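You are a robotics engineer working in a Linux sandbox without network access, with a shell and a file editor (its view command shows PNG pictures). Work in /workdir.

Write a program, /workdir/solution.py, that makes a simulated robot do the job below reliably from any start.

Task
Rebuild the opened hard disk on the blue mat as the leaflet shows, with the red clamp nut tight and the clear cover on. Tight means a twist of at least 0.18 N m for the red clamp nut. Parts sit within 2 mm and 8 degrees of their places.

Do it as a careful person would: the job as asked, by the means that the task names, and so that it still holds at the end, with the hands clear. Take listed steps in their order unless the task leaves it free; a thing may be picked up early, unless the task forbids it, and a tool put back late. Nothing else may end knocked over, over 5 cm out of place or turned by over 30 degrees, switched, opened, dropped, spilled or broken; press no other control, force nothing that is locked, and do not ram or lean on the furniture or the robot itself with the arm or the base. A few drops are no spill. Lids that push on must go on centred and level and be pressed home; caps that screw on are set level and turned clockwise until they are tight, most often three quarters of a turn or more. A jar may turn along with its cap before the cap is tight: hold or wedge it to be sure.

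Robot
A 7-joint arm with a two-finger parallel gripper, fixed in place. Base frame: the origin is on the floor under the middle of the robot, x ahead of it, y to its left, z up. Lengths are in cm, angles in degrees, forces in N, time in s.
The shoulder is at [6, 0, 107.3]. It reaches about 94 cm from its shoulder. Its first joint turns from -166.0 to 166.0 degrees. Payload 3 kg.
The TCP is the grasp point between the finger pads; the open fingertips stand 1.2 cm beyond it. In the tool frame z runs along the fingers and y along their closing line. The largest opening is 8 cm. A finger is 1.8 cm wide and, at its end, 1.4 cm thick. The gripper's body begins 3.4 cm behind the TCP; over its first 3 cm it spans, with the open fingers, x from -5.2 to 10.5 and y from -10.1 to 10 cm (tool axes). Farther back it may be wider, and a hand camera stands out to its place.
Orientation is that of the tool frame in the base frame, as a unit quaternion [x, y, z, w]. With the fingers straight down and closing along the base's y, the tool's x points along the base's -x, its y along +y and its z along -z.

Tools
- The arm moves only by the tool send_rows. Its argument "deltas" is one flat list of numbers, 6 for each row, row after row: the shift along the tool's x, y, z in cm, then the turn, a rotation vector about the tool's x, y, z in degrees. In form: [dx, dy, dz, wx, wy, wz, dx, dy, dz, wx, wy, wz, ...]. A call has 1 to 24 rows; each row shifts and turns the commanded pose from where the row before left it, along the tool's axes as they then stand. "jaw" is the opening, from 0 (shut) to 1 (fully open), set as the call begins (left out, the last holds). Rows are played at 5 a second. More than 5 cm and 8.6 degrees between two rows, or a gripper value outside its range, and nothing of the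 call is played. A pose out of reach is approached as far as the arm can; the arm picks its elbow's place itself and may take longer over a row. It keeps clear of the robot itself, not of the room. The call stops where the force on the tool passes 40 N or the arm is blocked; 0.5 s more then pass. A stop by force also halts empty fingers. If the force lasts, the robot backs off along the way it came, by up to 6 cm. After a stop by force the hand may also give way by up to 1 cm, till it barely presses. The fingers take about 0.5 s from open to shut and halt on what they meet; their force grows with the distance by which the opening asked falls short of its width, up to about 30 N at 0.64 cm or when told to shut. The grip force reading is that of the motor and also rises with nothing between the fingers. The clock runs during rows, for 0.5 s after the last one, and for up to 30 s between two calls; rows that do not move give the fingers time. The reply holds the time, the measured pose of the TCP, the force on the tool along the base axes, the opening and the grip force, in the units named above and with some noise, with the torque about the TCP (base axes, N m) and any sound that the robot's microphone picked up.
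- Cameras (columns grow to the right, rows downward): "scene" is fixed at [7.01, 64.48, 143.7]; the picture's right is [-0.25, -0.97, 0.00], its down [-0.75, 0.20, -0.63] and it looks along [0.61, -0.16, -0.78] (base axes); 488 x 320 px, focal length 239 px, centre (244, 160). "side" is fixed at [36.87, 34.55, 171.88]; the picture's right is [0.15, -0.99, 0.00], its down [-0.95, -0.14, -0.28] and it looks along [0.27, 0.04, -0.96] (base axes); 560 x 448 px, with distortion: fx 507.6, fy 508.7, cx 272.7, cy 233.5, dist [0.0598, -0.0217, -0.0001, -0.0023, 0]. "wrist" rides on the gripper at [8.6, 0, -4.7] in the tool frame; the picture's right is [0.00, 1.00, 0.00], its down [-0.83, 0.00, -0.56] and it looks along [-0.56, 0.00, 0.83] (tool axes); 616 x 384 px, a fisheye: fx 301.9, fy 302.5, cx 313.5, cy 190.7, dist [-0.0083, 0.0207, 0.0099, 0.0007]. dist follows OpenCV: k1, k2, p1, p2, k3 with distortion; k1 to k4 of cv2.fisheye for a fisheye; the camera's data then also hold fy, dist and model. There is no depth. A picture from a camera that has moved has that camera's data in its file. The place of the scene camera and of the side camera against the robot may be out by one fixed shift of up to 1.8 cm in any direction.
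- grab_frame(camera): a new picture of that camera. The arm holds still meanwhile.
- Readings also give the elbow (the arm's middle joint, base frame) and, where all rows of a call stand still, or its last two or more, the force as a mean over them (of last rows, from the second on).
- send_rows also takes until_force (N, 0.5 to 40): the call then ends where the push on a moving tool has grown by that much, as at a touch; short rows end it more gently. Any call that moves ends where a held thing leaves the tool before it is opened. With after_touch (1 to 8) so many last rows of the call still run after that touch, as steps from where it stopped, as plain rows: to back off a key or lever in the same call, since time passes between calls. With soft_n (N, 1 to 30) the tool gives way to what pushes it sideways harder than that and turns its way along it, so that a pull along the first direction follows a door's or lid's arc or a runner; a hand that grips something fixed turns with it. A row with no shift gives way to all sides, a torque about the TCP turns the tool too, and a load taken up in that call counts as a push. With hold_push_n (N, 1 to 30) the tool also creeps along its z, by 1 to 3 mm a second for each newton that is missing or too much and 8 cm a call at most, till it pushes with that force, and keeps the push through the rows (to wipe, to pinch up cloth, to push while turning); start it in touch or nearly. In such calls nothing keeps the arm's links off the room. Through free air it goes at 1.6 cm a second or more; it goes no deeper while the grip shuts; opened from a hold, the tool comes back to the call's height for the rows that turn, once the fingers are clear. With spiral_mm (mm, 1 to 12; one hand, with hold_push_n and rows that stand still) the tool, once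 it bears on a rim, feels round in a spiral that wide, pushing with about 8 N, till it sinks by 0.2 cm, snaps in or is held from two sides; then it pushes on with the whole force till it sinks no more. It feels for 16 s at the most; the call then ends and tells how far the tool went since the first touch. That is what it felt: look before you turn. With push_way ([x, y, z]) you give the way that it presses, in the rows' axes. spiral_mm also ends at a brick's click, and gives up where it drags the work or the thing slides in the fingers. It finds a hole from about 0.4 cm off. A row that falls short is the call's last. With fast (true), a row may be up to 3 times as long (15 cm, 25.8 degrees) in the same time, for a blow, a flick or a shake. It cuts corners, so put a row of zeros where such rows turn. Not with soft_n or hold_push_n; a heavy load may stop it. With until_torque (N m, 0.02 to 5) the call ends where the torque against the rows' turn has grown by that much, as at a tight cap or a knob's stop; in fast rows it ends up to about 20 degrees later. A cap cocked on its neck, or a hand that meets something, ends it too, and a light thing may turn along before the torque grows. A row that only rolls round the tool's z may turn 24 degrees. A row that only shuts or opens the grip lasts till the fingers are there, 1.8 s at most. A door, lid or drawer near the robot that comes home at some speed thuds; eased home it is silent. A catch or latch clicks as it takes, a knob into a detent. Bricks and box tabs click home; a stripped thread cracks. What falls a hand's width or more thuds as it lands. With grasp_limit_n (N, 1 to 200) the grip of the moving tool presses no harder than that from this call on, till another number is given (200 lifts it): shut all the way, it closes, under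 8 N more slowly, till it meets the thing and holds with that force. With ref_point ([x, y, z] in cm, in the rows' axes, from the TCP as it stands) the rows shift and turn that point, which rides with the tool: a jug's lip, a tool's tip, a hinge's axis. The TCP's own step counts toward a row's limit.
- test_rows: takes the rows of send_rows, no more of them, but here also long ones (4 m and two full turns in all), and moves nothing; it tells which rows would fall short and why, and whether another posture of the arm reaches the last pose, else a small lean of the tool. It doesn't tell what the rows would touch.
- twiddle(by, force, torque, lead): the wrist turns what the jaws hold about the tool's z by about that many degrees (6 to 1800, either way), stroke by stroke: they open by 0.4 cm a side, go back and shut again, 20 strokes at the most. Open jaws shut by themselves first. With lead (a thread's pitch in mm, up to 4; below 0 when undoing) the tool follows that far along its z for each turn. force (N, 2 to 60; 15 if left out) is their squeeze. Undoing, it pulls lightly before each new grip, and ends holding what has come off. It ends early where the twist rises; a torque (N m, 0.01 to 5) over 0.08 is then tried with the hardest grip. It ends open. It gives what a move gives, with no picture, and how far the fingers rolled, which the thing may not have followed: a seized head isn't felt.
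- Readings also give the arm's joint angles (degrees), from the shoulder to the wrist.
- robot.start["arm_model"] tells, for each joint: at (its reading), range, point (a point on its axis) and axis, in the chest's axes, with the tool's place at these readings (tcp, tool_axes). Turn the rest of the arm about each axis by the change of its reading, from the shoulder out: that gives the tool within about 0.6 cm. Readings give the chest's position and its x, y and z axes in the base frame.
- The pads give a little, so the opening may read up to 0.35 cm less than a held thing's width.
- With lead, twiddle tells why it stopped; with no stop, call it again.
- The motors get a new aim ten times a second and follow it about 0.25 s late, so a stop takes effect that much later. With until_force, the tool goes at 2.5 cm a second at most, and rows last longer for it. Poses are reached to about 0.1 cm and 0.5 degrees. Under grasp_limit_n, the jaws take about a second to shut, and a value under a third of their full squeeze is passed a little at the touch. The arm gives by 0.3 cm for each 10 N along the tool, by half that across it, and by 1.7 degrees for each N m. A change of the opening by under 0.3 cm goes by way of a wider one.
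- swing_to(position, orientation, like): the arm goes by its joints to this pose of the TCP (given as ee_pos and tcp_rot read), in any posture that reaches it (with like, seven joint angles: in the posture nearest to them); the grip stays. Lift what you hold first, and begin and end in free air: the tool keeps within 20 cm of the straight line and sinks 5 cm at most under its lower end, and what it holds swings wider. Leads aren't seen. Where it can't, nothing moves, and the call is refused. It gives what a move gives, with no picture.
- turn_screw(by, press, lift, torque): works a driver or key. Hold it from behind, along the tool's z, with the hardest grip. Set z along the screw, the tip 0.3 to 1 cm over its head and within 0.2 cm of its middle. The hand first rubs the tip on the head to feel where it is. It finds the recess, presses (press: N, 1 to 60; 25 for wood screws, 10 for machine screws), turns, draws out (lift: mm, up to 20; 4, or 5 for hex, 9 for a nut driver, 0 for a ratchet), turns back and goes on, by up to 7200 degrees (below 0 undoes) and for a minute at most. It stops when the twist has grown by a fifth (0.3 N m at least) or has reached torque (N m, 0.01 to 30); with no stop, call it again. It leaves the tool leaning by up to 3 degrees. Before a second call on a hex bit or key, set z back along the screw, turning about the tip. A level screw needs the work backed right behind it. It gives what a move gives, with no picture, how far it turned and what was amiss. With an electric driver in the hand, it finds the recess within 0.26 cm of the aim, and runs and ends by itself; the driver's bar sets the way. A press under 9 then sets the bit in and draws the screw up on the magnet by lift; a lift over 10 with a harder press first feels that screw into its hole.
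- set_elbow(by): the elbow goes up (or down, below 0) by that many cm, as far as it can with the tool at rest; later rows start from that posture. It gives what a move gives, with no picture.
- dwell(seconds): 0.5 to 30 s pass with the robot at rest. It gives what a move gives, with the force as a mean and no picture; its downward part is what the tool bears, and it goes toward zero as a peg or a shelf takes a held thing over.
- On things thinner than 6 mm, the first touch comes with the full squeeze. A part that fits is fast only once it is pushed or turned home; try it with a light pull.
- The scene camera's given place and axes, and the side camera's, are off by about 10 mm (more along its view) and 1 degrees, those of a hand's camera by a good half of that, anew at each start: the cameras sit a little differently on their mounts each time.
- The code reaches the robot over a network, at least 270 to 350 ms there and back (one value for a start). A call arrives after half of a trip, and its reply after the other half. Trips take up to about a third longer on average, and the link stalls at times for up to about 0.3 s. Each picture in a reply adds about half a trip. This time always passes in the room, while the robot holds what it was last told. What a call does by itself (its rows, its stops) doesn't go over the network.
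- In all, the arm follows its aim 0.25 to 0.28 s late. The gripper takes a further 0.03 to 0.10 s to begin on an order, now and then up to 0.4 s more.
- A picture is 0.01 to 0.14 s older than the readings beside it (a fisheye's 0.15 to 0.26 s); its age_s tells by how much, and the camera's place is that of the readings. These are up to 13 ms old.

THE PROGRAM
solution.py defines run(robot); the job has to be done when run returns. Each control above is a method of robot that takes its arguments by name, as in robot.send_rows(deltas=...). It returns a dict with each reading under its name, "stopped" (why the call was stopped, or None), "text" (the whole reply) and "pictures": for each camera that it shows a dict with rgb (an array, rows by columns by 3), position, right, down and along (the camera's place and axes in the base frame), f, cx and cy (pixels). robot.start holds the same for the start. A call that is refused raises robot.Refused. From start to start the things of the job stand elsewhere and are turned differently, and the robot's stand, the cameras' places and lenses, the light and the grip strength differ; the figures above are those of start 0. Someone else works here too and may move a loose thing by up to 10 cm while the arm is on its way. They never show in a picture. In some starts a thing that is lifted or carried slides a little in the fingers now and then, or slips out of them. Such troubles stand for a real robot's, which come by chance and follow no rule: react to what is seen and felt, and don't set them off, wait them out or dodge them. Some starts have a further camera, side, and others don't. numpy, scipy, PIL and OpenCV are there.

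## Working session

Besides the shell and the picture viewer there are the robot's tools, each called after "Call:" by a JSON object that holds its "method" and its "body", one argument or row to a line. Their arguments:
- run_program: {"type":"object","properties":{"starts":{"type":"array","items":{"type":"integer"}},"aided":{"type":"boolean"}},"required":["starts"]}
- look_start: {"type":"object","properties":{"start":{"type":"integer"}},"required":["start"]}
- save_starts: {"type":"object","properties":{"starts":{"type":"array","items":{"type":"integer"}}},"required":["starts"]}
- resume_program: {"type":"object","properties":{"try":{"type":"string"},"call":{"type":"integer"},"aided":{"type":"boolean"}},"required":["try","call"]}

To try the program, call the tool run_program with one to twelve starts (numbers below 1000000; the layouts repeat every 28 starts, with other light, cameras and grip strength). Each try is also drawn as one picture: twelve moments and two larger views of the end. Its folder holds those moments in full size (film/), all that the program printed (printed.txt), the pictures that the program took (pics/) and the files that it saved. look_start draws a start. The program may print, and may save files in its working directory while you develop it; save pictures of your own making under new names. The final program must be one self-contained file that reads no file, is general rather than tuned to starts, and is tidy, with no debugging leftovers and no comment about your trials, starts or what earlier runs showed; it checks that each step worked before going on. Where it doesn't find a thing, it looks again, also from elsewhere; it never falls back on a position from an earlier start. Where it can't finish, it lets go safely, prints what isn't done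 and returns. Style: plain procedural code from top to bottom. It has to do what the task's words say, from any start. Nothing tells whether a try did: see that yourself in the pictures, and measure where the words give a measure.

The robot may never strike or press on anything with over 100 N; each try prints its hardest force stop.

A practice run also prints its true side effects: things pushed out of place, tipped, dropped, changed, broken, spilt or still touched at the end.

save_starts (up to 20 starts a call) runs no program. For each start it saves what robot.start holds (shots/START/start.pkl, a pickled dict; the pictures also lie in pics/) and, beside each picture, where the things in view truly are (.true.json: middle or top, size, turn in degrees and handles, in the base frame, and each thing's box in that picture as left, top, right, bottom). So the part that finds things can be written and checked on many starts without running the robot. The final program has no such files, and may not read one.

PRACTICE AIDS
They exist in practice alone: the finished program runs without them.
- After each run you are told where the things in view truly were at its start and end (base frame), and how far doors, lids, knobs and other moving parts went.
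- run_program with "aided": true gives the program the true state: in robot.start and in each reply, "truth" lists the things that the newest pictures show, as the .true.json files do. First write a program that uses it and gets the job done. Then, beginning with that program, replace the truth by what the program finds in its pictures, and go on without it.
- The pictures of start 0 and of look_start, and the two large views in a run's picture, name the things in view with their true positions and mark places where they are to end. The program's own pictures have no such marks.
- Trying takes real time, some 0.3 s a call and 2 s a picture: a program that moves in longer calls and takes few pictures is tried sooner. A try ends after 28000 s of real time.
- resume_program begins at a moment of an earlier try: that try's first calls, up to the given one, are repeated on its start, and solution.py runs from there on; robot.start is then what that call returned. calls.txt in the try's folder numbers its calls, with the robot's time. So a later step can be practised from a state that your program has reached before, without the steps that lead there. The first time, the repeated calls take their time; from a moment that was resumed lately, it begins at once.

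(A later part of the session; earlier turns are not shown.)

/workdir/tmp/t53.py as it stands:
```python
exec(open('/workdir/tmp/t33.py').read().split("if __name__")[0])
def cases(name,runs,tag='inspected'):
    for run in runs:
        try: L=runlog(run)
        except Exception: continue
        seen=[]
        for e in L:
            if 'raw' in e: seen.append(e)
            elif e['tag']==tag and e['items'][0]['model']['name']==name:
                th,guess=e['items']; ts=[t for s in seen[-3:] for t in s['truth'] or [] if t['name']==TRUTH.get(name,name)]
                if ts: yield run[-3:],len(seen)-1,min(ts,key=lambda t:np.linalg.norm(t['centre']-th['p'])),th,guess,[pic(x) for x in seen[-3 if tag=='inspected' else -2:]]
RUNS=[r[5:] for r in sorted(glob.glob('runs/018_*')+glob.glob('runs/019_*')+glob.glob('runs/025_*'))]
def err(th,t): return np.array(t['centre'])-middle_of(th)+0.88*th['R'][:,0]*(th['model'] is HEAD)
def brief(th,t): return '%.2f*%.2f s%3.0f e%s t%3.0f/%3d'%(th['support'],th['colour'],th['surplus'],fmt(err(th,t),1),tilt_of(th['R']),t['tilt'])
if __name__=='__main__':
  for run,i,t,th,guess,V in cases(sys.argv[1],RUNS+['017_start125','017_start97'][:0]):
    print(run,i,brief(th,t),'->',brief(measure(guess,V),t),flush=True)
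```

```bash
cd /workdir; cat src/f_plan.py
```

```text
def clearance(beside, over):
    outside = np.hypot(np.maximum(beside, 0), 2.5 * np.maximum(over, 0))
    return np.where(outside > 0, outside, np.maximum(beside, 2.5 * over))


def gaps(points, things):
    height = points[:, 2] - STATE["mat"]["p"][2]
    gap = np.minimum(2.5 * height, clearance(board_distance(points), height - 0.6))
    for thing in things:
        lumps, local = thing["model"]["lumps"], (points - thing["p"]) @ thing["R"]
        near = (np.linalg.norm(local[:, :2], axis=1) < thing["model"]["radius"] + 0.5) & (local[:, 2] < thing["model"]["height"] + 0.5)
        if near.any():
            x, y, z = np.moveaxis(local[near, None] - lumps[:, :3], -1, 0)
            cos, sin = np.cos(np.radians(lumps[:, 7])), np.sin(np.radians(lumps[:, 7]))
            u, v = np.abs(x * cos + y * sin) - lumps[:, 3] + lumps[:, 6], np.abs(y * cos - x * sin) - lumps[:, 4] + lumps[:, 6]
            beside = np.hypot(np.maximum(u, 0), np.maximum(v, 0)) + np.minimum(np.maximum(u, v), 0) - lumps[:, 6]
            over = (z if thing["R"][2, 2] > 0.7 else np.abs(z)) - lumps[:, 5]
            gap[near] = np.minimum(gap[near], clearance(beside, over).min(1))
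    return gap


def strain(p, R, finger_points, things):
    if not reachable(p, R, 71.4):
        return np.inf
    body = p + BODY @ R.T - 0.3 * UP
    local = on_mat(body)
    among_pegs = (local[:, 2] < 2.4) & (board_distance(body) < 1) & ~over_drive(body, (10.5, 8))
    if leaflet_gap(body) < 0 or among_pegs.any():
        return np.inf
    room = gaps(np.vstack([body, p + finger_points @ R.T]), things)
    if room[:len(body)].min() < 0.04 or room.min() < -0.4:
        return np.inf
    overhang = np.abs(local[local[:, 2] < 8, 0]).max(initial=0) - STATE["mat"]["size"][0] / 2 - 3
    stretch = np.linalg.norm(wrist_offset(p, R)) - 70.3
    yaw, lean = yaw_and_lean(p, R)
    roll, twist = abs(yaw - bearing(p - SHOULDER) - 45), np.linalg.norm(lean) - lean @ unit((p - SHOULDER)[:2])
    repeats = sum(np.exp(-np.linalg.norm(p - p1) / 2 - (1 - abs(R[:, 1] @ R1[:, 1])) * 12) for p1, R1 in STATE["failed"])
    comfort = max(overhang, 0) / 2 + 8 * max(stretch, 0) + roll / 300 + max(roll - 135, 0) / 15 + twist / 40 + 3 * repeats
    return comfort + 3 * max(1 - room.min() / 0.3, 0) + GRAZE * (room.min() < 0.04)


def alike(thing):
    return [dict(thing, R=thing["R"] @ turned(a * UP)) for a in np.arange(0, 360, thing["model"]["period"] or 3.75)]


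def tool_for(thing, grip):
    return thing["p"] + thing["R"] @ grip["p"], thing["R"] @ grip["R"]


def best_way(poses, grip, things, gaps_left=(0.0,)):
    best = dict(cost=np.inf)
    for play in (0.9, 0.55):
        opening = min(grip["width"] + play, 8)
        finger_points = fingers(grip["width"], opening)
        for left in gaps_left:
            least = 6 * left + 10 * max(left - 0.45, 0) + (0.9 - play) / 2
            for pose in poses if least + 0.3 < best["cost"] else []:
                p, R = tool_for(pose, grip)
                cost = least + strain(p + left * UP, R, finger_points, things)
                if cost < best["cost"]:
                    best = dict(cost=cost, pose=pose, left=left, opening=opening)
    return best


def grips(thing, kinds, shifts=(0.0,)):
    down, options = -levelled(thing["R"])[2], []
    for rank, (point, axis, width, depths) in enumerate(kinds):
        sides = (1, -1)[:(1 + (thing["model"]["period"] == 360)) * (abs(axis @ down) < 0.1)]
        for side, pitch, shift, (choice, depth) in product(sides, PITCHES, shifts, enumerate(depths)):
            R = np.c_[np.cross(side * axis, down), side * axis, down] @ turned([0, pitch, 0])
            cost = abs(pitch) / 6 + choice + rank / 20 + 4 * abs(shift)
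            options.append(dict(cost=cost, p=point + R @ (shift, 0, depth - 1.2), R=R, width=width, shallow=depth < 0.08))
    return sorted(options, key=lambda grip: grip["cost"])


def surroundings(thing):
    return [STATE["drive"]] + STATE["fitted"] + [other for other in STATE["loose"] if other is not thing]


GRAZE = 100
GAPS_LEFT = (0.0, 0.15, 0.3, 0.45)
PITCHES = (0, 5, -5, 10, -10, 15, -15, 20, -20, 25, -25, 32, 38, 44)


def plan_fitting(thing, seat):
    things, best = surroundings(thing), dict(cost=GRAZE)
    for grip in grips(thing, thing["model"]["grips"]) if tilt_of(thing["R"]) < 45 else []:
        if grip["cost"] < best["cost"]:
            pick = best_way(alike(thing), grip, things)
            if grip["cost"] + pick["cost"] < best["cost"]:
                place = best_way(alike(seat), grip, things, GAPS_LEFT + (0.6, 0.75) * (seat["depth"] > 1.5))
                cost = grip["cost"] + pick["cost"] + place["cost"]
                if cost < best["cost"]:
                    best = dict(cost=cost, grip=grip, pick=pick, place=place)
    return best if "grip" in best else None


def free_spots(thing, count):
    mat = STATE["mat"]
    spots = plane(mat["p"], mat["yaw"], *mat["size"], 1.0).reshape(-1, 3)
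    room = np.minimum(board_distance(spots), (np.array(mat["size"]) / 2 - np.abs(on_mat(spots)[:, :2])).min(1))
    for other in surroundings(thing)[1:]:
        room = np.minimum(room, np.linalg.norm((spots - other["p"])[:, :2], axis=1) - other["model"]["radius"])
    reach = np.linalg.norm((spots - SHOULDER)[:, :2], axis=1)
    appeal = np.minimum(room, 9) - np.maximum(np.abs(reach - 58) - 10, 0) / 2 - np.maximum(on_mat(spots)[:, 1] - 4, 0) / 2
    appeal -= np.linalg.norm(spots - STATE["drive"]["p"], axis=1) / 30
    appeal[room < min(thing["model"]["radius"] + 0.5, 6)] = -np.inf
    chosen = []
    while len(chosen) < count and appeal.max() > -np.inf:
        chosen.append(spots[appeal.argmax()])
        appeal[np.linalg.norm(spots - chosen[-1], axis=1) < 5] = -np.inf
    return chosen


def resting_poses(model, R, spots):
    landing = model["hull"].mean(0) - 0.8 * model["radius"] * UP * (tilt_of(R @ levelled(R).T) > 5)
    return [dict(model=model, p=spot - np.r_[(R1 @ landing)[:2], lowest(model, R1)], R=R1, depth=0.0)
            for spot in spots for R1 in (turned(a * UP) @ R for a in range(0, 360, 15))]


def handlings(thing, tumble):
    model, rest, options = thing["model"], levelled(thing["R"]), []
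    for grip in grips(thing, model["grips"] + model["spare"], (0, 0.5, -0.5)):
        for angle in np.outer((1, -1), model["tumbles"] if rest[2, 2] < -0.5 else (70, 64)).ravel() if tumble else [0]:
            R = turned(angle * rest @ grip["R"][:, 1]) @ rest
            drop = lowest(model, R) + 0.4 - ((grip["p"] + BODY @ grip["R"].T) @ R[2]).min()
            if drop < 1 and R[2, 2] > rest[2, 2] + 0.3 * tumble - 0.01:
                options.append((grip["cost"] / (1 + 2 * tumble) + 6 * max(drop, 0) - abs(angle) / 4, grip, R))
    return sorted(options, key=lambda option: option[0])


def plan_moving(thing, tumble):
    model, things, best = thing["model"], surroundings(thing), dict(cost=GRAZE / 2 if tumble else np.inf)
    spots = free_spots(thing, 12 if tumble else 3)
    poses = resting_poses(model, levelled(thing["R"]), spots)
    poses = [pose for pose in poses if gaps(pose["p"] + model["edges"][:, 0] @ pose["R"].T + 0.3 * UP, things).min() > 0.3] or poses
    if not tumble and tilt_of(thing["R"]) > 45:
        later = handlings(thing, True)[:40]
        poses = [pose for pose in poses if any(best_way(alike(pose), grip, things)["cost"] < 1.5 for _, grip, _ in later)] or poses
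    for cost, grip, R in handlings(thing, tumble):
        pick = best_way(alike(thing), grip, things) if cost + 1 < best["cost"] else None
        if pick and cost + pick["cost"] + 1 < best["cost"]:
            place = best_way(resting_poses(model, R, spots) if tumble else poses, grip, things, GAPS_LEFT + (0.7, 1.0))
            cost += pick["cost"] + place["cost"] - 6 * place.get("left", 0) * tumble
            if cost < best["cost"]:
                best = dict(cost=cost, grip=grip, pick=pick, place=dict(place, opening=min(grip["width"] + 2.5, 8)) if tumble else place)
    return best if "grip" in best else None


def find_obstacle(thing):
    loose = STATE["loose"]
    for other in sorted(loose, key=lambda other: np.linalg.norm(other["p"] - thing["p"]))[1:4]:
        STATE["loose"] = [kept for kept in loose if kept is not other]
        freed = plan_moving(thing, False)
        STATE["loose"] = loose
        if freed:
            return other
    return None


def seat_for(model, spot, foot, yaw, entry):
    drive = STATE["drive"]
    return dict(model=model, p=drive["p"] + drive["R"] @ np.r_[spot, foot], R=drive["R"] @ turned(yaw * UP), depth=entry - foot)


STEPS = [(RAMP, RAMP_POCKET, 1.1, 28, 1.4), (PLATTER, HUB, 1.5, 0, 3.45), (SPACER, HUB, 1.63, 0, 3.45),
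         (PLATTER, HUB, 2.03, 0, 3.45), (SPACER, HUB, 2.16, 0, 3.45), (PLATTER, HUB, 2.56, 0, 3.45), (NUT, HUB, 2.98, 0, 3.45),
         (SILVER_YOKE, YOKES, 1.1, 118, 2.85), (HEAD, PIVOT, 1.35, 28, 3.0), (BLUE_YOKE, YOKES, 1.88, 118, 2.85),
         (FILTER, FILTER_POCKET, 1.1, 0, 1.4), (COVER, (0, 0), 1.66, 0, 2.6)]
```

```bash
cd /workdir; cat src/g_do.py; cat src/x_debug.py src/x_drop.py
```

```text
def settle(robot, p, R, tolerance):
    for _ in range(4):
        shift, turn = p - STATE["p"], Rotation.from_matrix(R @ STATE["R"].T).as_rotvec(degrees=True)
        if np.linalg.norm(shift * (1, 1, 0.6)) < tolerance and np.linalg.norm(turn) < 0.7:
            break
        if not move(robot, STATE["aim"][0] + shift * (0.5, 0.5, 0.8), turned(0.5 * turn) @ STATE["aim"][1], until_force=8):
            break


def set_jaw(robot, opening):
    note(robot.send_rows(deltas=[0.0] * 6 * 4, jaw=opening / 8))
    if STATE["reply"]["finger_gap"] < opening - 0.15:
        log("slow jaw", opening, STATE["reply"]["finger_gap"])
        note(robot.dwell(seconds=1))


def rise(robot, height, step=0.5, **options):
    return move(robot, STATE["aim"][0] + height * UP, step=step, **options)


def is_holding(grip):
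    return -0.5 < STATE["reply"]["finger_gap"] - grip["width"] < 0.25


def held_pose(grip):
    R = STATE["R"] @ grip["R"].T
    return STATE["p"] - R @ grip["p"], R


def replace(old, new):
    STATE["loose"] = [thing for thing in STATE["loose"] if thing is not old] + [new]


def imprint(model, p, R, view):
    seen = fit(model, p, R, [view], [0.08, 0.05, 0.08, 0.5, 1.5, 0.5], (6, 3), STATE["R"])
    edges = visible_edges(model["edges"], seen["p"], seen["R"], view)
    uv, across, weight, offset = edge_hits(edges, seen["p"], seen["R"], view, 2.5)
    points = p + edges[:, 0] @ R.T
    side = unit(np.cross(edges[:, 1], (view["at"] - points) @ R))
    rate = ((project(view, points + 0.01 * side @ R.T) - project(view, points)) * across).sum(1) / 0.01
    edges[:, 0] += side * (((uv - project(view, points)) * across).sum(1) / rate)[:, None]
    return dict(model, edges=edges[(weight > 0.4) & (offset < 2)])


def slid_grip(grip, view):
    p, R = held_pose(grip)
    still = fit(grip["imprint"], p, R, [view], [0.02, 0.02, 0.03, 0.3, 0.3, 0.3], (2.5, 1.5))
    slid = max((fit(grip["imprint"], p - sag * UP, R, [view], [0.02, 0.02, 0.2, 0.3, 0.3, 0.3], (5, 3, 2, 1.5))
                for sag in (0.15, 0.35, 0.55, 0.75)), key=lambda seen: seen["support"])
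    log("carried", f"still {still['support']:.2f} slid {slid['support']:.2f} n {len(grip['imprint']['edges'])}", slid["p"] - p, true_grip(grip))
    if slid["support"] < still["support"] + 0.12:
        return grip
    return dict(grip, p=grip["p"] + R[2] * (p - slid["p"])[2])


def take(robot, thing, plan):
    model, grip, way = thing["model"], plan["grip"], plan["pick"]
    pose = way["pose"]
    p, R = tool_for(pose, grip)
    if not travel(robot, np.r_[p[:2], max(outline_of(thing)[:, 2].max() + 2.4, p[2] + 1.5)], R, jaw=way["opening"] / 8):
        STATE["failed"].append((p, R))
        return None
    seen = fit(model, pose["p"], pose["R"], [snap(robot)], [0.1, 0.1, 0.001, 0.001, 0.001, 1], (2.5, 1.5))
    log("hover", seen, pose)
    if quality(seen) < 0.3 * quality(thing):
        STATE["failed"].append((p, R))
        return None
    if move(robot, p + 0.25 * UP, R, step=0.5, until_force=6):
        settle(robot, p, R, 0.08)
        if grip["shallow"]:
            rise(robot, -0.25, 0.05, until_force=3)
    if np.linalg.norm(STATE["p"] - p) < 0.5:
        set_jaw(robot, 0)
        if is_holding(grip):
            view = snap_hand(robot)
            grip = dict(grip, p=grip["p"] + grip["R"] @ ((STATE["p"] - p) @ R * (1, 0, 1)))
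            grip["imprint"] = imprint(model, *held_pose(grip), view)
            log("gripped", true_grip(grip))
            if rise(robot, 1.2, 0.3, until_force=12, soft_n=2) and is_holding(grip):
                return grip
        log("missed")
        set_jaw(robot, way["opening"])
    STATE["failed"].append((p, R))
    rise(robot, 2)
    return None


def slide_down(robot, height):
    for _ in range(5):
        before = STATE["p"]
        rise(robot, height - before[2], 0.1, until_force=6, soft_n=1)
        log("lowered", STATE["p"] - before, "%.2f" % (STATE["p"][2] - height))
        if "force" not in (STATE["reply"]["stopped"] or "") or STATE["p"][2] < height + 0.2 or np.linalg.norm(STATE["p"] - before) < 0.03:
            break
    return STATE["p"][2] - height


def lower(robot, p, R, grip, depth):
    if move(robot, p + (depth + 0.3) * UP, R, step=0.3, until_force=8):
        settle(robot, p + (depth + 0.3) * UP, R, 0.05)
    for x, y in ((0.15, 0), (-0.15, 0), (0, 0.15), (0, -0.15), (0.3, 0), (-0.3, 0), (0, 0)):
        if not is_holding(grip) or slide_down(robot, p[2]) < max(depth - 0.7, 0.2) or not depth:
            return True
        rise(robot, 0.25)
        settle(robot, np.r_[(p + R @ (x, y, 0))[:2], STATE["p"][2]], R, 0.04)
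    slide_down(robot, p[2])
    return False


def bring(robot, way, grip):
    p, R = tool_for(way["pose"], grip)
    load = (way["pose"]["model"]["hull"] - grip["p"]) @ grip["R"]
    if travel(robot, p + (max(way["pose"]["depth"], way["left"]) + 1.3) * UP, R, load):
        return True
    if is_holding(grip):
        STATE["failed"].append((p, R))
        rise(robot, 2)
    return False


def put(robot, way, grip):
    pose = way["pose"]
    depth = max(pose["depth"] - way["left"], 0)
    grip = slid_grip(grip, snap_hand(robot))
    p, R = tool_for(pose, grip)
    if lower(robot, p + way["left"] * UP, R, grip, depth) and pose["model"] is COVER and depth:
        rise(robot, -0.8, 0.1, until_force=11)
    set_jaw(robot, way["opening"])
    if pose["model"] is PLATTER:
        rise(robot, 0.6, 0.2, soft_n=1)
        set_jaw(robot, 8)
    away = (depth + 1.5) * UP if tilt_of(-R) < 45 else 6 * unit(0.3 * UP - R[:, 2])
    move(robot, STATE["aim"][0] + away, step=0.5, soft_n=2)


def carry(robot, thing, plan):
    log("plan", show_plan(plan))
    grip = take(robot, thing, plan)
    if grip is None:
        return
    way = plan["place"]
    if not bring(robot, way, grip) and is_holding(grip):
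        way = dict(plan["pick"], pose=dict(plan["pick"]["pose"], depth=1.0))
        bring(robot, way, grip)
    if is_holding(grip):
        put(robot, way, grip)
        replace(thing, dict(way["pose"], handled=True))
    else:
        log("lost")
        back = (thing["p"] - STATE["p"])[:2]
        spot = STATE["p"][:2] + unit(back) * min(np.linalg.norm(back), 6)
        replace(thing, dict(thing, p=np.r_[spot, STATE["mat"]["p"][2] + 0.5 - lowest(thing["model"], thing["R"])], handled=True))


def sits_at(thing, seat):
    model, shift = seat["model"], thing["p"] - seat["p"]
    turn = seat["R"].T @ thing["R"]
    return (np.linalg.norm(shift[:2]) < 0.17 and abs(shift[2]) < (0.36 if model is NUT else 0.17) and tilt_of(turn) < 4
            and (not model["period"] or abs(wrap(bearing(turn[:, 0]), model["period"])) < 6)
            and thing["support"] > (0.28 if model is COVER else 0.35) and thing["colour"] > 0.4)


def choose(model):
    things = [thing for thing in STATE["loose"] if thing["model"] is model]
    return min(things, key=lambda thing: (not thing.get("handled"), not is_in_drive(thing), np.linalg.norm(thing["p"] - SHOULDER)), default=None)


def inspect(robot, guess, seat):
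    model, target = guess["model"], middle_of(guess)
    distance = 17 if model is COVER else 13.5
    views = look(robot, target, 2, distance)
    if np.linalg.norm(guess["p"] - seat["p"]) < 0.1:
        thing = refine(guess, views)
        log("seated", thing, guess)
        if sits_at(thing, seat) and thing["support"] > 0.6:
            return thing, views
    views += look(robot, target, 1, distance, earlier=views)
    thing = measure(guess, views, True)
    log("inspected", thing, guess)
    if (model is RAMP or model is FILTER) and tilt_of(thing["R"]) > 45 and thing["colour"] > 0.7:
        views += look(robot, middle_of(thing), 4, distance, 20, apart=60)
        thing = measure(thing, views, True)
        log("all round", thing, guess)
    return (thing if is_sure(thing) and is_new(thing, surroundings(guess)) else None), views


def locate(robot, guess, seat):
    near = guess and middle_of(guess)
    for shift in (0, 3, -3, None):
        views = []
        if guess:
            thing, views = inspect(robot, guess, seat)
            STATE["loose"] = [other for other in STATE["loose"] if other is not guess]
            if thing:
                STATE["loose"].append(dict(thing, handled=guess.get("handled")))
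                return STATE["loose"][-1]
        if shift is not None:
            close = [] if near is None else look(robot, near, 3, 18 + shift, 8, apart=50)
            spot_parts(survey(robot, shift) + close + (views if shift else []), near)
            log("searched", len(STATE["loose"]) + len(STATE["fitted"]))
            guess = choose(seat["model"])
    return None


def set_aside(robot, guess, seat):
    seat = dict(seat, model=guess["model"])
    thing = locate(robot, guess, seat)
    if thing and np.linalg.norm(thing["p"] - guess["p"]) < 3:
        plan = plan_moving(thing, False)
        if not plan:
            return False
        carry(robot, thing, plan)
        locate(robot, STATE["loose"][-1], seat)
    return True


def clear_drive(robot, seat):
    for _ in range(6):
        strays = [thing for thing in STATE["loose"] if thing["model"] is not seat["model"] and is_in_drive(thing)]
        if not strays:
            return True
        if not set_aside(robot, strays[0], seat):
            break
    return False


def tighten(robot, nut):
    p = np.r_[(STATE["drive"]["p"] + STATE["drive"]["R"] @ np.r_[HUB, 0])[:2], nut["p"][2] + 1.2]
    R = attitude(bearing(p - SHOULDER) + 45)
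    travel(robot, p + 2.5 * UP, R, jaw=4 / 8)
    if not move(robot, p + 0.2 * UP, R, step=0.5, until_force=6):
        rise(robot, 2)
        return False
    settle(robot, p, R, 0.05)
    for torque in (0.3, 0.3, 0.24):
        reply = note(robot.twiddle(by=900, force=25, torque=torque, lead=2))
        STATE["aim"] = STATE["p"], STATE["R"]
        log("twiddle", STATE["p"] - p)
        if "stopped:" in reply["text"]:
            break
    rise(robot, 2)
    return "rose to the torque" in reply["text"]


def fit_part(robot, seat):
    model, tight = seat["model"], False
    for _ in range(12):
        if not clear_drive(robot, seat):
            return False
        thing = locate(robot, choose(model), seat)
        if thing is None:
            return False
        if sits_at(thing, seat):
            if model is not NUT or (tight and thing["p"][2] < seat["p"][2] - 0.17):
                STATE["loose"] = [other for other in STATE["loose"] if other is not thing]
                STATE["fitted"].append(dict(seat, p=np.r_[seat["p"][:2], thing["p"][2]]) if model is NUT else seat)
                return True
            tight = tighten(robot, thing)
            replace(thing, dict(seat, handled=True))
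            continue
        plan = plan_fitting(thing, seat) or (tilt_of(thing["R"]) > 45 and plan_moving(thing, True)) or plan_moving(thing, False)
        if plan:
            carry(robot, thing, plan)
            continue
        log("no plan")
        obstacle = find_obstacle(thing)
        if not obstacle or not set_aside(robot, obstacle, seat):
            return False
    return False


def find_workplace(robot):
    pictures = list(robot.start["pictures"].values())
    for turn in (30, -60, 90, None):
        STATE["mat"] = find_mat([picture(raw) for raw in pictures], BENCH_HEIGHT)
        if STATE["mat"]:
            break
        if turn is None:
            return False
        move(robot, np.r_[STATE["p"][:2], BENCH_HEIGHT + 35])
        move(robot, SHOULDER + turned(turn * UP) @ (STATE["p"] - SHOULDER), turned(turn * UP) @ STATE["R"], still=2)
        pictures += [robot.grab_frame(camera=camera)["pictures"][camera] for camera in ("scene", "wrist")]
    for shift in (0, 3, -3):
        STATE["drive"], views = calibrate(robot, survey(robot, shift))
        if STATE["drive"]:
            height = STATE["drive"]["p"][2]
            STATE["spindle"] = STATE["drive"]["p"] + STATE["drive"]["R"] @ np.r_[HUB, 3.45]
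            STATE["mat"] = find_mat(views[:6], height) or dict(STATE["mat"], p=np.r_[STATE["mat"]["p"][:2], height])
            STATE["boards"] = find_boards(views)
            spot_parts(views)
            log("found", len(STATE["loose"]))
            return True
    return False


def let_go(robot):
    STATE["aim"] = STATE["p"], STATE["R"]
    if STATE["reply"]["finger_gap"] > 0.5 and STATE["reply"]["grip_force"] > 8:
        rise(robot, STATE["mat"]["p"][2] - STATE["p"][2], until_force=4)
        set_jaw(robot, min(STATE["reply"]["finger_gap"] + 1, 8))
    rise(robot, 10, 2)


def run(robot):
    STATE.update({"bias": np.zeros(3), "camera error": np.zeros(6), "gain": np.ones(3, np.float32),
                  "loose": [], "fitted": [], "failed": []})
    note(robot.start)
    STATE["aim"] = STATE["p"], STATE["R"]
    try:
        if find_workplace(robot):
            for step in STEPS:
                STATE["step"] = step[0]["name"]
                if not fit_part(robot, seat_for(*step)):
                    break
        else:
            print("The drive on the blue mat was not found.")
    except robot.Refused as refusal:
        print("The robot refused a call:", refusal)
    let_go(robot)
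    left = [model["name"] for model, *_ in STEPS[len(STATE["fitted"]):]]
    print("Not fitted: " + ", ".join(left) if left else "All parts are fitted, the nut is tight and the cover is on.")

import pickle, time
DEBUG = dict(log=[], t0=time.time(), lines=[], robot=None, last={})
TRUTH = {"orange ramp": "orange head ramp", "silver yoke": "silver magnet yoke", "blue yoke": "blue magnet yoke", "white filter": "white air filter", "clear cover": "clear service cover"}
def plain(x):
    if isinstance(x, dict): return {k: (v["name"] if k == "model" and isinstance(v, dict) else plain(v)) for k, v in x.items() if k not in ("views", "view", "reference", "imprint")}
    if isinstance(x, (list, tuple)): return [plain(v) for v in x]
    return x
def fmt(a, n=2): return "[" + " ".join(f"{x:.{n}f}" for x in np.ravel(a)) + "]"
def true_grip(grip):
    DEBUG["log"].append(dict(tag="grip", items=[plain(grip)], step=STATE.get("step"), model=grip["imprint"]["name"]))
    model = grip["imprint"]; p, R = held_pose(grip); c = p + R @ [-0.88 * (model["name"] == "head stack"), 0, model["height"] / 2]
    ts = [t for t in DEBUG["last"].get("truth") or [] if t["name"] == TRUTH.get(model["name"], model["name"])]
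    if not ts: return ""
    t = min(ts, key=lambda t: np.linalg.norm(np.array(t["centre"]) - c))
    return "TRUE " + fmt((np.array(t["centre"]) - c) @ STATE["R"]) + f" tilt {t['tilt'] - tilt_of(R):.0f}"
def show_plan(pl):
    DEBUG["log"].append(dict(tag="planned", items=[plain(pl)], step=STATE.get("step")))
    g = pl['grip']; p, R = tool_for(pl['pick']['pose'], g); p2, R2 = tool_for(pl['place']['pose'], g)
    return '%s %s %.1f(%.1f %.1f %.1f) w%.1f L%.2f lean %d/%d tilt %d' % (pl['place']['pose']['model']['name'][:5], 'fit' if pl['place']['pose']['depth'] else 'MOVE', pl['cost'], g['cost'], pl['pick']['cost'], pl['place']['cost'], g['width'], pl['place']['left'], tilt_of(-R), tilt_of(-R2), tilt_of(pl['place']['pose']['R']))
def log(tag, *items):
    r = STATE["reply"]; text = ""
    if len(items) == 2 and isinstance(items[0], dict):
        a, b = items
        text = f"q {a['support']:.2f}*{a['colour']:.2f} "
        ts = [t for t in DEBUG["last"].get("truth") or [] if t["name"] == TRUTH.get(a["model"]["name"], a["model"]["name"])]
        if ts:
            c = middle_of(a) - 0.88 * a["R"][:, 0] * (a["model"] is HEAD); t = min(ts, key=lambda t: np.linalg.norm(t["centre"] - c))
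            if np.linalg.norm(t["centre"] - c) > 0.25 or abs(t["tilt"] - tilt_of(a["R"])) > 3 or t["tilt"] > 3: text += f"TRUE {fmt(t['centre'] - c, 1)} z {t['centre'][2]} tilt {t['tilt']}/{tilt_of(a['R']):.0f} "
        text += "d " + fmt((a["p"] - b["p"]) @ STATE["drive"]["R"]) + " r " + fmt(Rotation.from_matrix(b["R"].T @ a["R"]).as_rotvec(degrees=True), 0)
    elif items: text = " ".join(fmt(i) if isinstance(i, np.ndarray) else str(plain(i)) for i in items)
    extra = [l for l in r["text"].split("\n") if l.split(":")[0] not in ("clock", "ee_pos", "tcp_rot", "force", "mean force", "ft_torque", "finger_gap", "grip_force", "joint angles", "elbow", "chest position", "chest axes", "joints allow a turn about the tool's z of", "truth") and not l.startswith("stopped in")]
    line = f"{r['clock']:.0f} #{DEBUG.get('calls')} p{sum('raw' in e for e in DEBUG['log'])-1} {str(STATE.get('step'))[:8]}: {tag} {text}" + (f" gap {r['finger_gap']} F {fmt(r.get('mean force') or r['force'], 1)} " if tag in ("gripped", "missed", "lowered", "lost", "carried") else " ") + " ".join(x[:160] for x in extra)
    DEBUG["lines"].append(line); DEBUG["log"].append(dict(tag=tag, items=plain(items), step=STATE.get("step"), loose=plain(STATE["loose"]) if tag in ("found", "searched", "plan", "no plan") else None, fitted=plain(STATE["fitted"]) if tag in ("plan", "no plan", "searched") else None))
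    open("log.txt", "a").write(line + "\n")
_snap = snap
def snap(robot):
    view = _snap(robot); r = DEBUG["last"]; raw = dict(r["pictures"]["wrist"]); raw["rgb"] = cv2.imencode(".png", raw["rgb"])[1]
    DEBUG["log"].append(dict(raw=raw, truth=r.get("truth"), last={k: v for k, v in STATE["reply"].items() if k not in ("pictures", "truth")}, step=STATE.get("step")))
    return view
class Spy:
    def __init__(self, robot): self.robot = robot; self.start = robot.start; self.Refused = robot.Refused; DEBUG["calls"] = 0
    def __getattr__(self, name):
        def call(**k):
            r = getattr(self.robot, name)(**k); DEBUG["last"] = r; DEBUG["calls"] += 1
            sound = [l for l in r.get("text", "").split("\n") if l.startswith("sound") or "heard" in l]
            if (r.get("stopped") and name != "twiddle") or sound: open("log.txt", "a").write(f"   #{DEBUG['calls']} {name} {str(r['stopped']).split(';')[0][:120].replace('the force on the tool changed by as much as was asked', 'FORCE')} at {r['ee_pos']} F {r['force']} gap {r['finger_gap']} {sound or ''}\n")
            return r
        return call
_run = run
def run(robot):
    try: _run(Spy(robot))
    finally:
        pickle.dump(dict(log=DEBUG["log"], state=plain({k: v for k, v in STATE.items() if k != "reply"})), open("data.pkl", "wb"))
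        print("real", round(time.time() - DEBUG["t0"]), "clock", STATE["reply"]["clock"])

import os
NUMBER = int(os.getcwd().split("start")[-1].split("/")[0]) if "start" in os.getcwd() else os.getpid()
RNG = np.random.default_rng(NUMBER)
DROPS = {0: [0, 1, 6, 7, 10, 11], 1: [0, 2, 5, 8, 9, 10], 2: [3, 4, 7, 8, 10, 11], 3: [0, 4, 6, 7, 8, 9]}[NUMBER % 4]
_bring = bring
class Dropper:
    def __init__(s, robot, width): s.robot = robot; s.Refused = robot.Refused; s.width = width; s.done = False
    def __getattr__(s, name): return getattr(s.robot, name)
    def send_rows(s, deltas, **k):
        D = np.reshape(deltas, (-1, 6)); n = len(D) - 2
        if s.done or n < 3: return s.robot.send_rows(deltas=deltas, **k)
        s.done = True; i = int(RNG.integers(1, n))
        s.robot.send_rows(deltas=D[:i].ravel().tolist())
        s.robot.send_rows(deltas=D[i:i + 3].ravel().tolist(), jaw=min(s.width + 1.0, 8) / 8)
        r = s.robot.send_rows(deltas=[0.0] * 18, jaw=0); s.where = f"row {i}/{n}"
        return dict(r, stopped="the held thing left the tool")
def bring(robot, way, grip):
    n = len(STATE["fitted"])
    if n in DROPS and way["pose"]["depth"] and way["pose"]["model"] is STEPS[n][0]:
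        DROPS.remove(n); d = Dropper(robot, grip["width"]); ok = _bring(d, way, grip); log("DROPPED", getattr(d, "where", "not"))
        return ok
    return _bring(robot, way, grip)
```

```bash
cd /workdir; cat tmp/t65.py; echo ------; cat tmp/t59.py; echo ------; cat tmp/t33.py; echo -----; cat tmp/env.py; echo ----; cat tmp/t63.py
```

```text
exec(open('/workdir/tmp/t33.py').read().split("if __name__")[0])
L=runlog('031_start251'); state_at(L,'plan',-1); th=choose(HEAD)
t0=time.time(); pl=plan_for(th,seat_for(*STEPS[8])); print(show_plan(pl),on_mat(pl['place']['pose']['p']),time.time()-t0)
state_at(L,'plan',3); 
for k in range(len([e for e in L if e.get('tag')=='plan'])):
    state_at(L,'plan',k)
    if len(STATE['fitted'])==1: break
th=choose(PLATTER); t0=time.time(); pl=plan_for(th,seat_for(*STEPS[1])); D=STATE['drive']; p,R=tool_for(pl['place']['pose'],pl['grip']); print(show_plan(pl),wrap(bearing(D['R'].T@R[:,1]),180),pl['place']['opening'],time.time()-t0)
------
exec(open('/workdir/tmp/t33.py').read().split("if __name__")[0])
for run in sorted(glob.glob('runs/03[01]_*')):
    L=runlog(run[5:]); D=STATE['drive']
    for e in L:
        if e.get('tag')=='planned':
            pl=e['items'][0]; pose=pl['place']['pose']
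            if pose['model'] is PLATTER and pose['depth']:
                p,R=tool_for(pose,pl['grip']); p=p+pl['place']['left']*UP
                loc=(p-D['p'])@D['R']; 
                print(run[-3:],'z %.2f'%((pose['p']-D['p'])[2]),'left',pl['place']['left'],'cost %.1f'%pl['place']['cost'],'open %.2f'%pl['place']['opening'],'tip z %.2f'%(loc[2]-1.2),'line %.0f'%wrap(bearing(D['R'].T@R[:,1]),180),'lean %.0f'%tilt_of(-R))
------
exec(open('/workdir/tmp/env.py').read())
exec(open('/workdir/src/x_debug.py').read().split('def log(')[0].replace('import pickle, time',''))
def state_at(L,tag='no plan',k=-1):
    e=[e for e in L if e.get('tag')==tag][k]; STATE['loose']=e['loose']; STATE['fitted']=e['fitted']; STATE['failed']=[]
def plan_for(thing,seat): return plan_fitting(thing, seat) or (tilt_of(thing["R"]) > 45 and plan_moving(thing, True)) or plan_moving(thing, False)
if __name__=='__main__':
  for run,n in (('018_start145',0),('018_start147',4)):
    L=runlog(run); state_at(L); th=STATE['loose'][-1]; t0=time.time(); pl=plan_for(th,seat_for(*STEPS[n])); print(run,pl and show_plan(pl),time.time()-t0)
  L=runlog('018_start150'); state_at(L); STATE['loose'].pop(); P=pics(L); V=[pic(p) for p in P[105:114]]
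  mat=STATE['mat']; t0=time.time()
  space = evidence(V, mat["p"], mat["yaw"], 72, 46, mat["p"][2] + np.arange(-0.3, 4.7, 0.3), 0.2)
  for th in (False,True):
    G=search(SILVER_YOKE, space, orientations(SILVER_YOKE, th), mat["p"][2] + np.array([-0.1, 3.7]), 9); print(time.time()-t0)
    for g in G:
        m=measure(g,V); print(middle_of(g),'%.0f %.2f'%(tilt_of(g['R']),g['score']),'->',middle_of(m),'%.0f %.2f*%.2f %.0f'%(tilt_of(m['R']),m['support'],m['colour'],m['surplus']),is_sure(m))
  print(time.time()-t0)
-----
import pickle,glob,time,sys,os
for f in ('a_core','b_see','c_models'): exec(open(f'/workdir/src/{f}.py').read())
MODELS = {"orange head ramp": RAMP, "platter": PLATTER, "spacer ring": SPACER, "red clamp nut": NUT,
          "silver magnet yoke": SILVER_YOKE, "head stack": HEAD, "blue magnet yoke": BLUE_YOKE,
          "white air filter": FILTER, "clear service cover": COVER}
np.set_printoptions(precision=2,suppress=True,linewidth=200)
STATE.update({'camera error':np.zeros(6),'gain':np.ones(3,np.float32)})
def dev(r):
    l=r['last']; R=Rotation.from_quat(l['tcp_rot']).as_matrix(); raw=r['pictures']['wrist']
    v=develop(raw,np.array(l['ee_pos'])+STATE.get('bias',np.array([0,0,-0.1])),R,l['finger_gap']); v['truth']=r.get('truth'); v['last']=l
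    return v
def save(n,im): cv2.imwrite(n,np.clip(im,0,255).astype(np.uint8)[...,::-1])
def overlay(view,model,p,R,size=160,zoom=3,at=None,reach=1.5):
    c=project(view,(p if at is None else at)[None])[0]; M=np.float32([[-zoom,0,zoom*(size/2+c[0])],[0,-zoom,zoom*(size/2+c[1])]])
    im=cv2.warpAffine(255*(np.clip(view['rgb'],0,255)/255)**0.8,M,(size*zoom,size*zoom),flags=cv2.INTER_CUBIC)
    if model is None: return im
    e=visible_edges(model['edges'],p,R,view)
    if len(e):
        h,a,w,o=edge_hits(e,p,R,view,reach)
        for uv,ww,oo in zip(project(view,p+e[:,0]@R.T),w,o):
            x,y=M@np.r_[uv,1]; cv2.circle(im,(int(round(x)),int(round(y))),1,(0,255,0) if ww>0.3 and oo<0.8 else (255,0,255),-1)
    return im
def tile(ims,n):
    ims=list(ims)+[ims[0]*0]*(-len(ims)%n)
    return np.vstack([np.hstack(ims[i:i+n]) for i in range(0,len(ims),n)])
for f in sorted(glob.glob('/workdir/src/[d-p]_*.py')): exec(open(f).read())
import json
def from_png(f,gap=8):
    raw=json.load(open(f[:-4]+'.json')); raw['rgb']=cv2.imread(f)[...,::-1].copy()
    A=picture(raw)['axes']; R=A@np.array([[0,1,0],[-0.8271,0,-0.5621],[-0.5621,0,0.8271]]); p=np.array(raw['position'])-R@MOUNT
    v=develop(raw,p,R,gap); v['tool']=(p,R); return v
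DATA=[59,60,62,63,65,66,69,70,77,79,81]
def load(s,run='010'):
    d=pickle.load(open(f'/workdir/runs/{run}_start{s}/data.pkl','rb')); STATE.update({'camera error':d['error'],'bias':d['bias'],'mat':d['mat'],'drive':d['drive']}); return d
def groups(d,name):
    G={}
    for r in d['log']:
        if isinstance(r['tag'],tuple) and name in r['tag'][0]: G.setdefault(tuple(r['tag'][1]),[]).append(r)
    out=[]
    for c,rs in G.items():
        t=min([t for t in rs[-1]['truth'] if t['name']==rs[-1]['tag'][0]],key=lambda t:np.linalg.norm(np.array(t['centre'])-c))
        out.append((t,[dev(r) for r in rs]))
    return out
def true_pose(t,dz=0):
    n=t['name']; R=turned((t['yaw']+90*('yoke' in n))*UP); c=np.array(t['centre'],float); h={'orange head ramp':1.5,'platter':.13,'spacer ring':.4,'red clamp nut':.75,'silver magnet yoke':1.0,'blue magnet yoke':.55,'head stack':1.4,'white air filter':1.6,'clear service cover':4.25}[n]
    if t['tilt']>170: R=R@turned([180,0,0])
    return c+R@np.array([0.88*(n=='head stack'),0,-h/2])+[0,0,dz],R
def residuals(model,g,V):
    out=[]
    for v in V:
        E=model['edges']; tc=unit((v['at']-g['p'])@g['R']-E[:,0]); ok=((E[:,2]*tc).sum(1)>0)!=((E[:,3]*tc).sum(1)>0); ok&=sample(v['clear'],project(v,g['p']+E[:,0]@g['R'].T))>.9
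        idx=np.nonzero(ok)[0]; e=E[idx]
        if not len(e): continue
        h,a,w,o=edge_hits(e,g['p'],g['R'],v,3); P=g['p']+e[:,0]@g['R'].T; uv=project(v,P); n=unit(e[:,4]*[1,1,0])
        J=[((project(v,P+0.01*d@g['R'].T)-uv)*a).sum(1)/0.01 for d in (n,UP)]
        out.append(np.c_[idx,((h-uv)*a).sum(1),w,J[0],J[1]])
    return np.vstack(out)
def report(model,res):
    E=model['edges']; r=np.vstack(res); idx=r[:,0].astype(int)
    key=[('vert',) if e[1,2] else (round(e[0,2],2),tuple(e[5]),bool(e[3].any()),round(float((e[0,:2]@unit(e[4,:2]))*2))/2) for e in E]
    for k in dict.fromkeys(key):
        m=np.array([key[i]==k for i in idx]); q=r[m&(r[:,2]>0.3)]
        if len(q)<15: continue
        x=least_squares(lambda x:np.r_[q[:,1]-q[:,3:]@x,x*3],[0,0],loss='cauchy',f_scale=0.4); 
        print('    ',str(k).replace('np.float64',''),'n',m.sum(),'hit %.2f'%(len(q)/m.sum()),'out %.3f dz %.3f'%tuple(x.x),'mad %.2f'%np.median(np.abs(x.fun)))
def sets(n,runs=('016_start113','016_start114','017_start118','017_start93','017_start98'),tag='inspected'):
    for run in runs:
        L=runlog(run); seen=[]
        for e in L:
            if 'raw' in e: seen.append(e)
            elif e['tag']==tag and e['items'][0]['model'] is MODELS[n] and e['items'][0]['support']>0.35:
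                th=e['items'][0]; t=min([t for t in seen[-1]['truth'] if t['name']==n],key=lambda t:np.linalg.norm(t['centre']-th['p']))
                yield run[-3:],t,STATE['mat']['p'][2],th,[pic(x) for x in seen[-3 if tag=='inspected' else -2:]]
NAMES={m['name']:m for m in PARTS+[DRIVE]}
def revive(x):
    if isinstance(x,dict): return {k:(NAMES.get(v,v) if k=='model' else revive(v)) for k,v in x.items()}
    if isinstance(x,list): return [revive(v) for v in x]
    return x
def runlog(name):
    d=pickle.load(open(glob.glob(f'/workdir/runs/*{name}/data.pkl')[-1] if '/' not in name else name,'rb')); STATE.update(revive(d['state'])); STATE['spindle']=STATE['drive']['p']+STATE['drive']['R']@np.r_[HUB,3.45]; return revive(d['log'])
def pic(e):
    raw=dict(e['raw']); raw['rgb']=cv2.imdecode(raw['rgb'],1); return dev(dict(last=e['last'],pictures=dict(wrist=raw),truth=e['truth']))
def pics(L): return [e for e in L if 'raw' in e]
def events(L,tag,step=None):
    last=None
    for e in L:
        if 'raw' in e: last=e
        elif e['tag']==tag and (step is None or step in e['step']): yield e,last
def held_pose_v(v,grip):
    p,R=v['tool']; return p-R@grip['R'].T@grip['p'],R@grip['R'].T
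def crop(v,model,p,R,box=(200,230,430,384),zoom=2):
    im=cv2.resize(255*(np.clip(v['rgb'][box[1]:box[3],box[0]:box[2]],0,255)/255)**0.8,None,fx=zoom,fy=zoom,interpolation=cv2.INTER_CUBIC)
    if model is None: return im
    e=visible_edges(model['edges'],p,R,v)
    if len(e):
        h,a,w,o=edge_hits(e,p,R,v,1.5)
        for uv,ww,oo in zip(project(v,p+e[:,0]@R.T),w,o):
            x,y=(uv-box[:2]+0.5)*zoom-0.5; cv2.circle(im,(int(round(x)),int(round(y))),1,(0,255,0) if ww>0.3 and oo<0.8 else (255,0,255),-1)
    return im
----
# re-run logged searches: python3 tmp/t63.py tag run...
exec(open('/workdir/tmp/t53.py').read().split("\nif __name__")[0])
def score(V):
    T={}
    for v in V:
        for t in v['truth'] or []: T[(t['name'],tuple(t['centre']))]=t
    out=[]
    for th in STATE['loose']:
        n=th['model']['name']; ts=[t for t in T.values() if t['name']==TRUTH.get(n,n)]
        t=min(ts,key=lambda t:np.linalg.norm(err(th,t))) if ts else None
        if t is None or np.linalg.norm(err(th,t))>0.45 or abs(t['tilt']-tilt_of(th['R']))>12 and th['model']['period']: out.append('BAD %s %s'%(n,t and brief(th,t)))
    for m in PARTS:
        k=sum(o['model'] is m for o in STATE['loose']+STATE['fitted'])
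        if k<m['count']: out.append('MISSING %s %s'%(m['name'],[(t['centre'],t['tilt']) for t in T.values() if t['name']==TRUTH.get(m['name'],m['name'])]))
    return out
if __name__=='__main__':
  for run in sys.argv[2:]:
    L=runlog(run); seen=[]; guess=None; first=True
    for e in L:
        if 'raw' in e: seen.append(e)
        elif e['tag']=='inspected': guess=e['items'][1]
        elif e['tag']=='plan': first=True; loose=e['loose']
        elif e['tag']==sys.argv[1] and first:
            t0=time.time(); first=False
            if e['tag']=='found': V=[pic(p) for p in seen[-14:]]; STATE['loose']=[]; STATE['fitted']=[]; spot_parts(V)
            else:
                V=[pic(p) for p in seen[-9:]]; STATE['fitted']=e['fitted']
                STATE['loose']=[o for o in e['loose'] if o['model']['name']!=e['step']]; spot_parts(V,guess and middle_of(guess))
            print(run[-3:],len(seen),e['step'],'was',e['items'],'%.0fs'%(time.time()-t0),score(V),flush=True)
```

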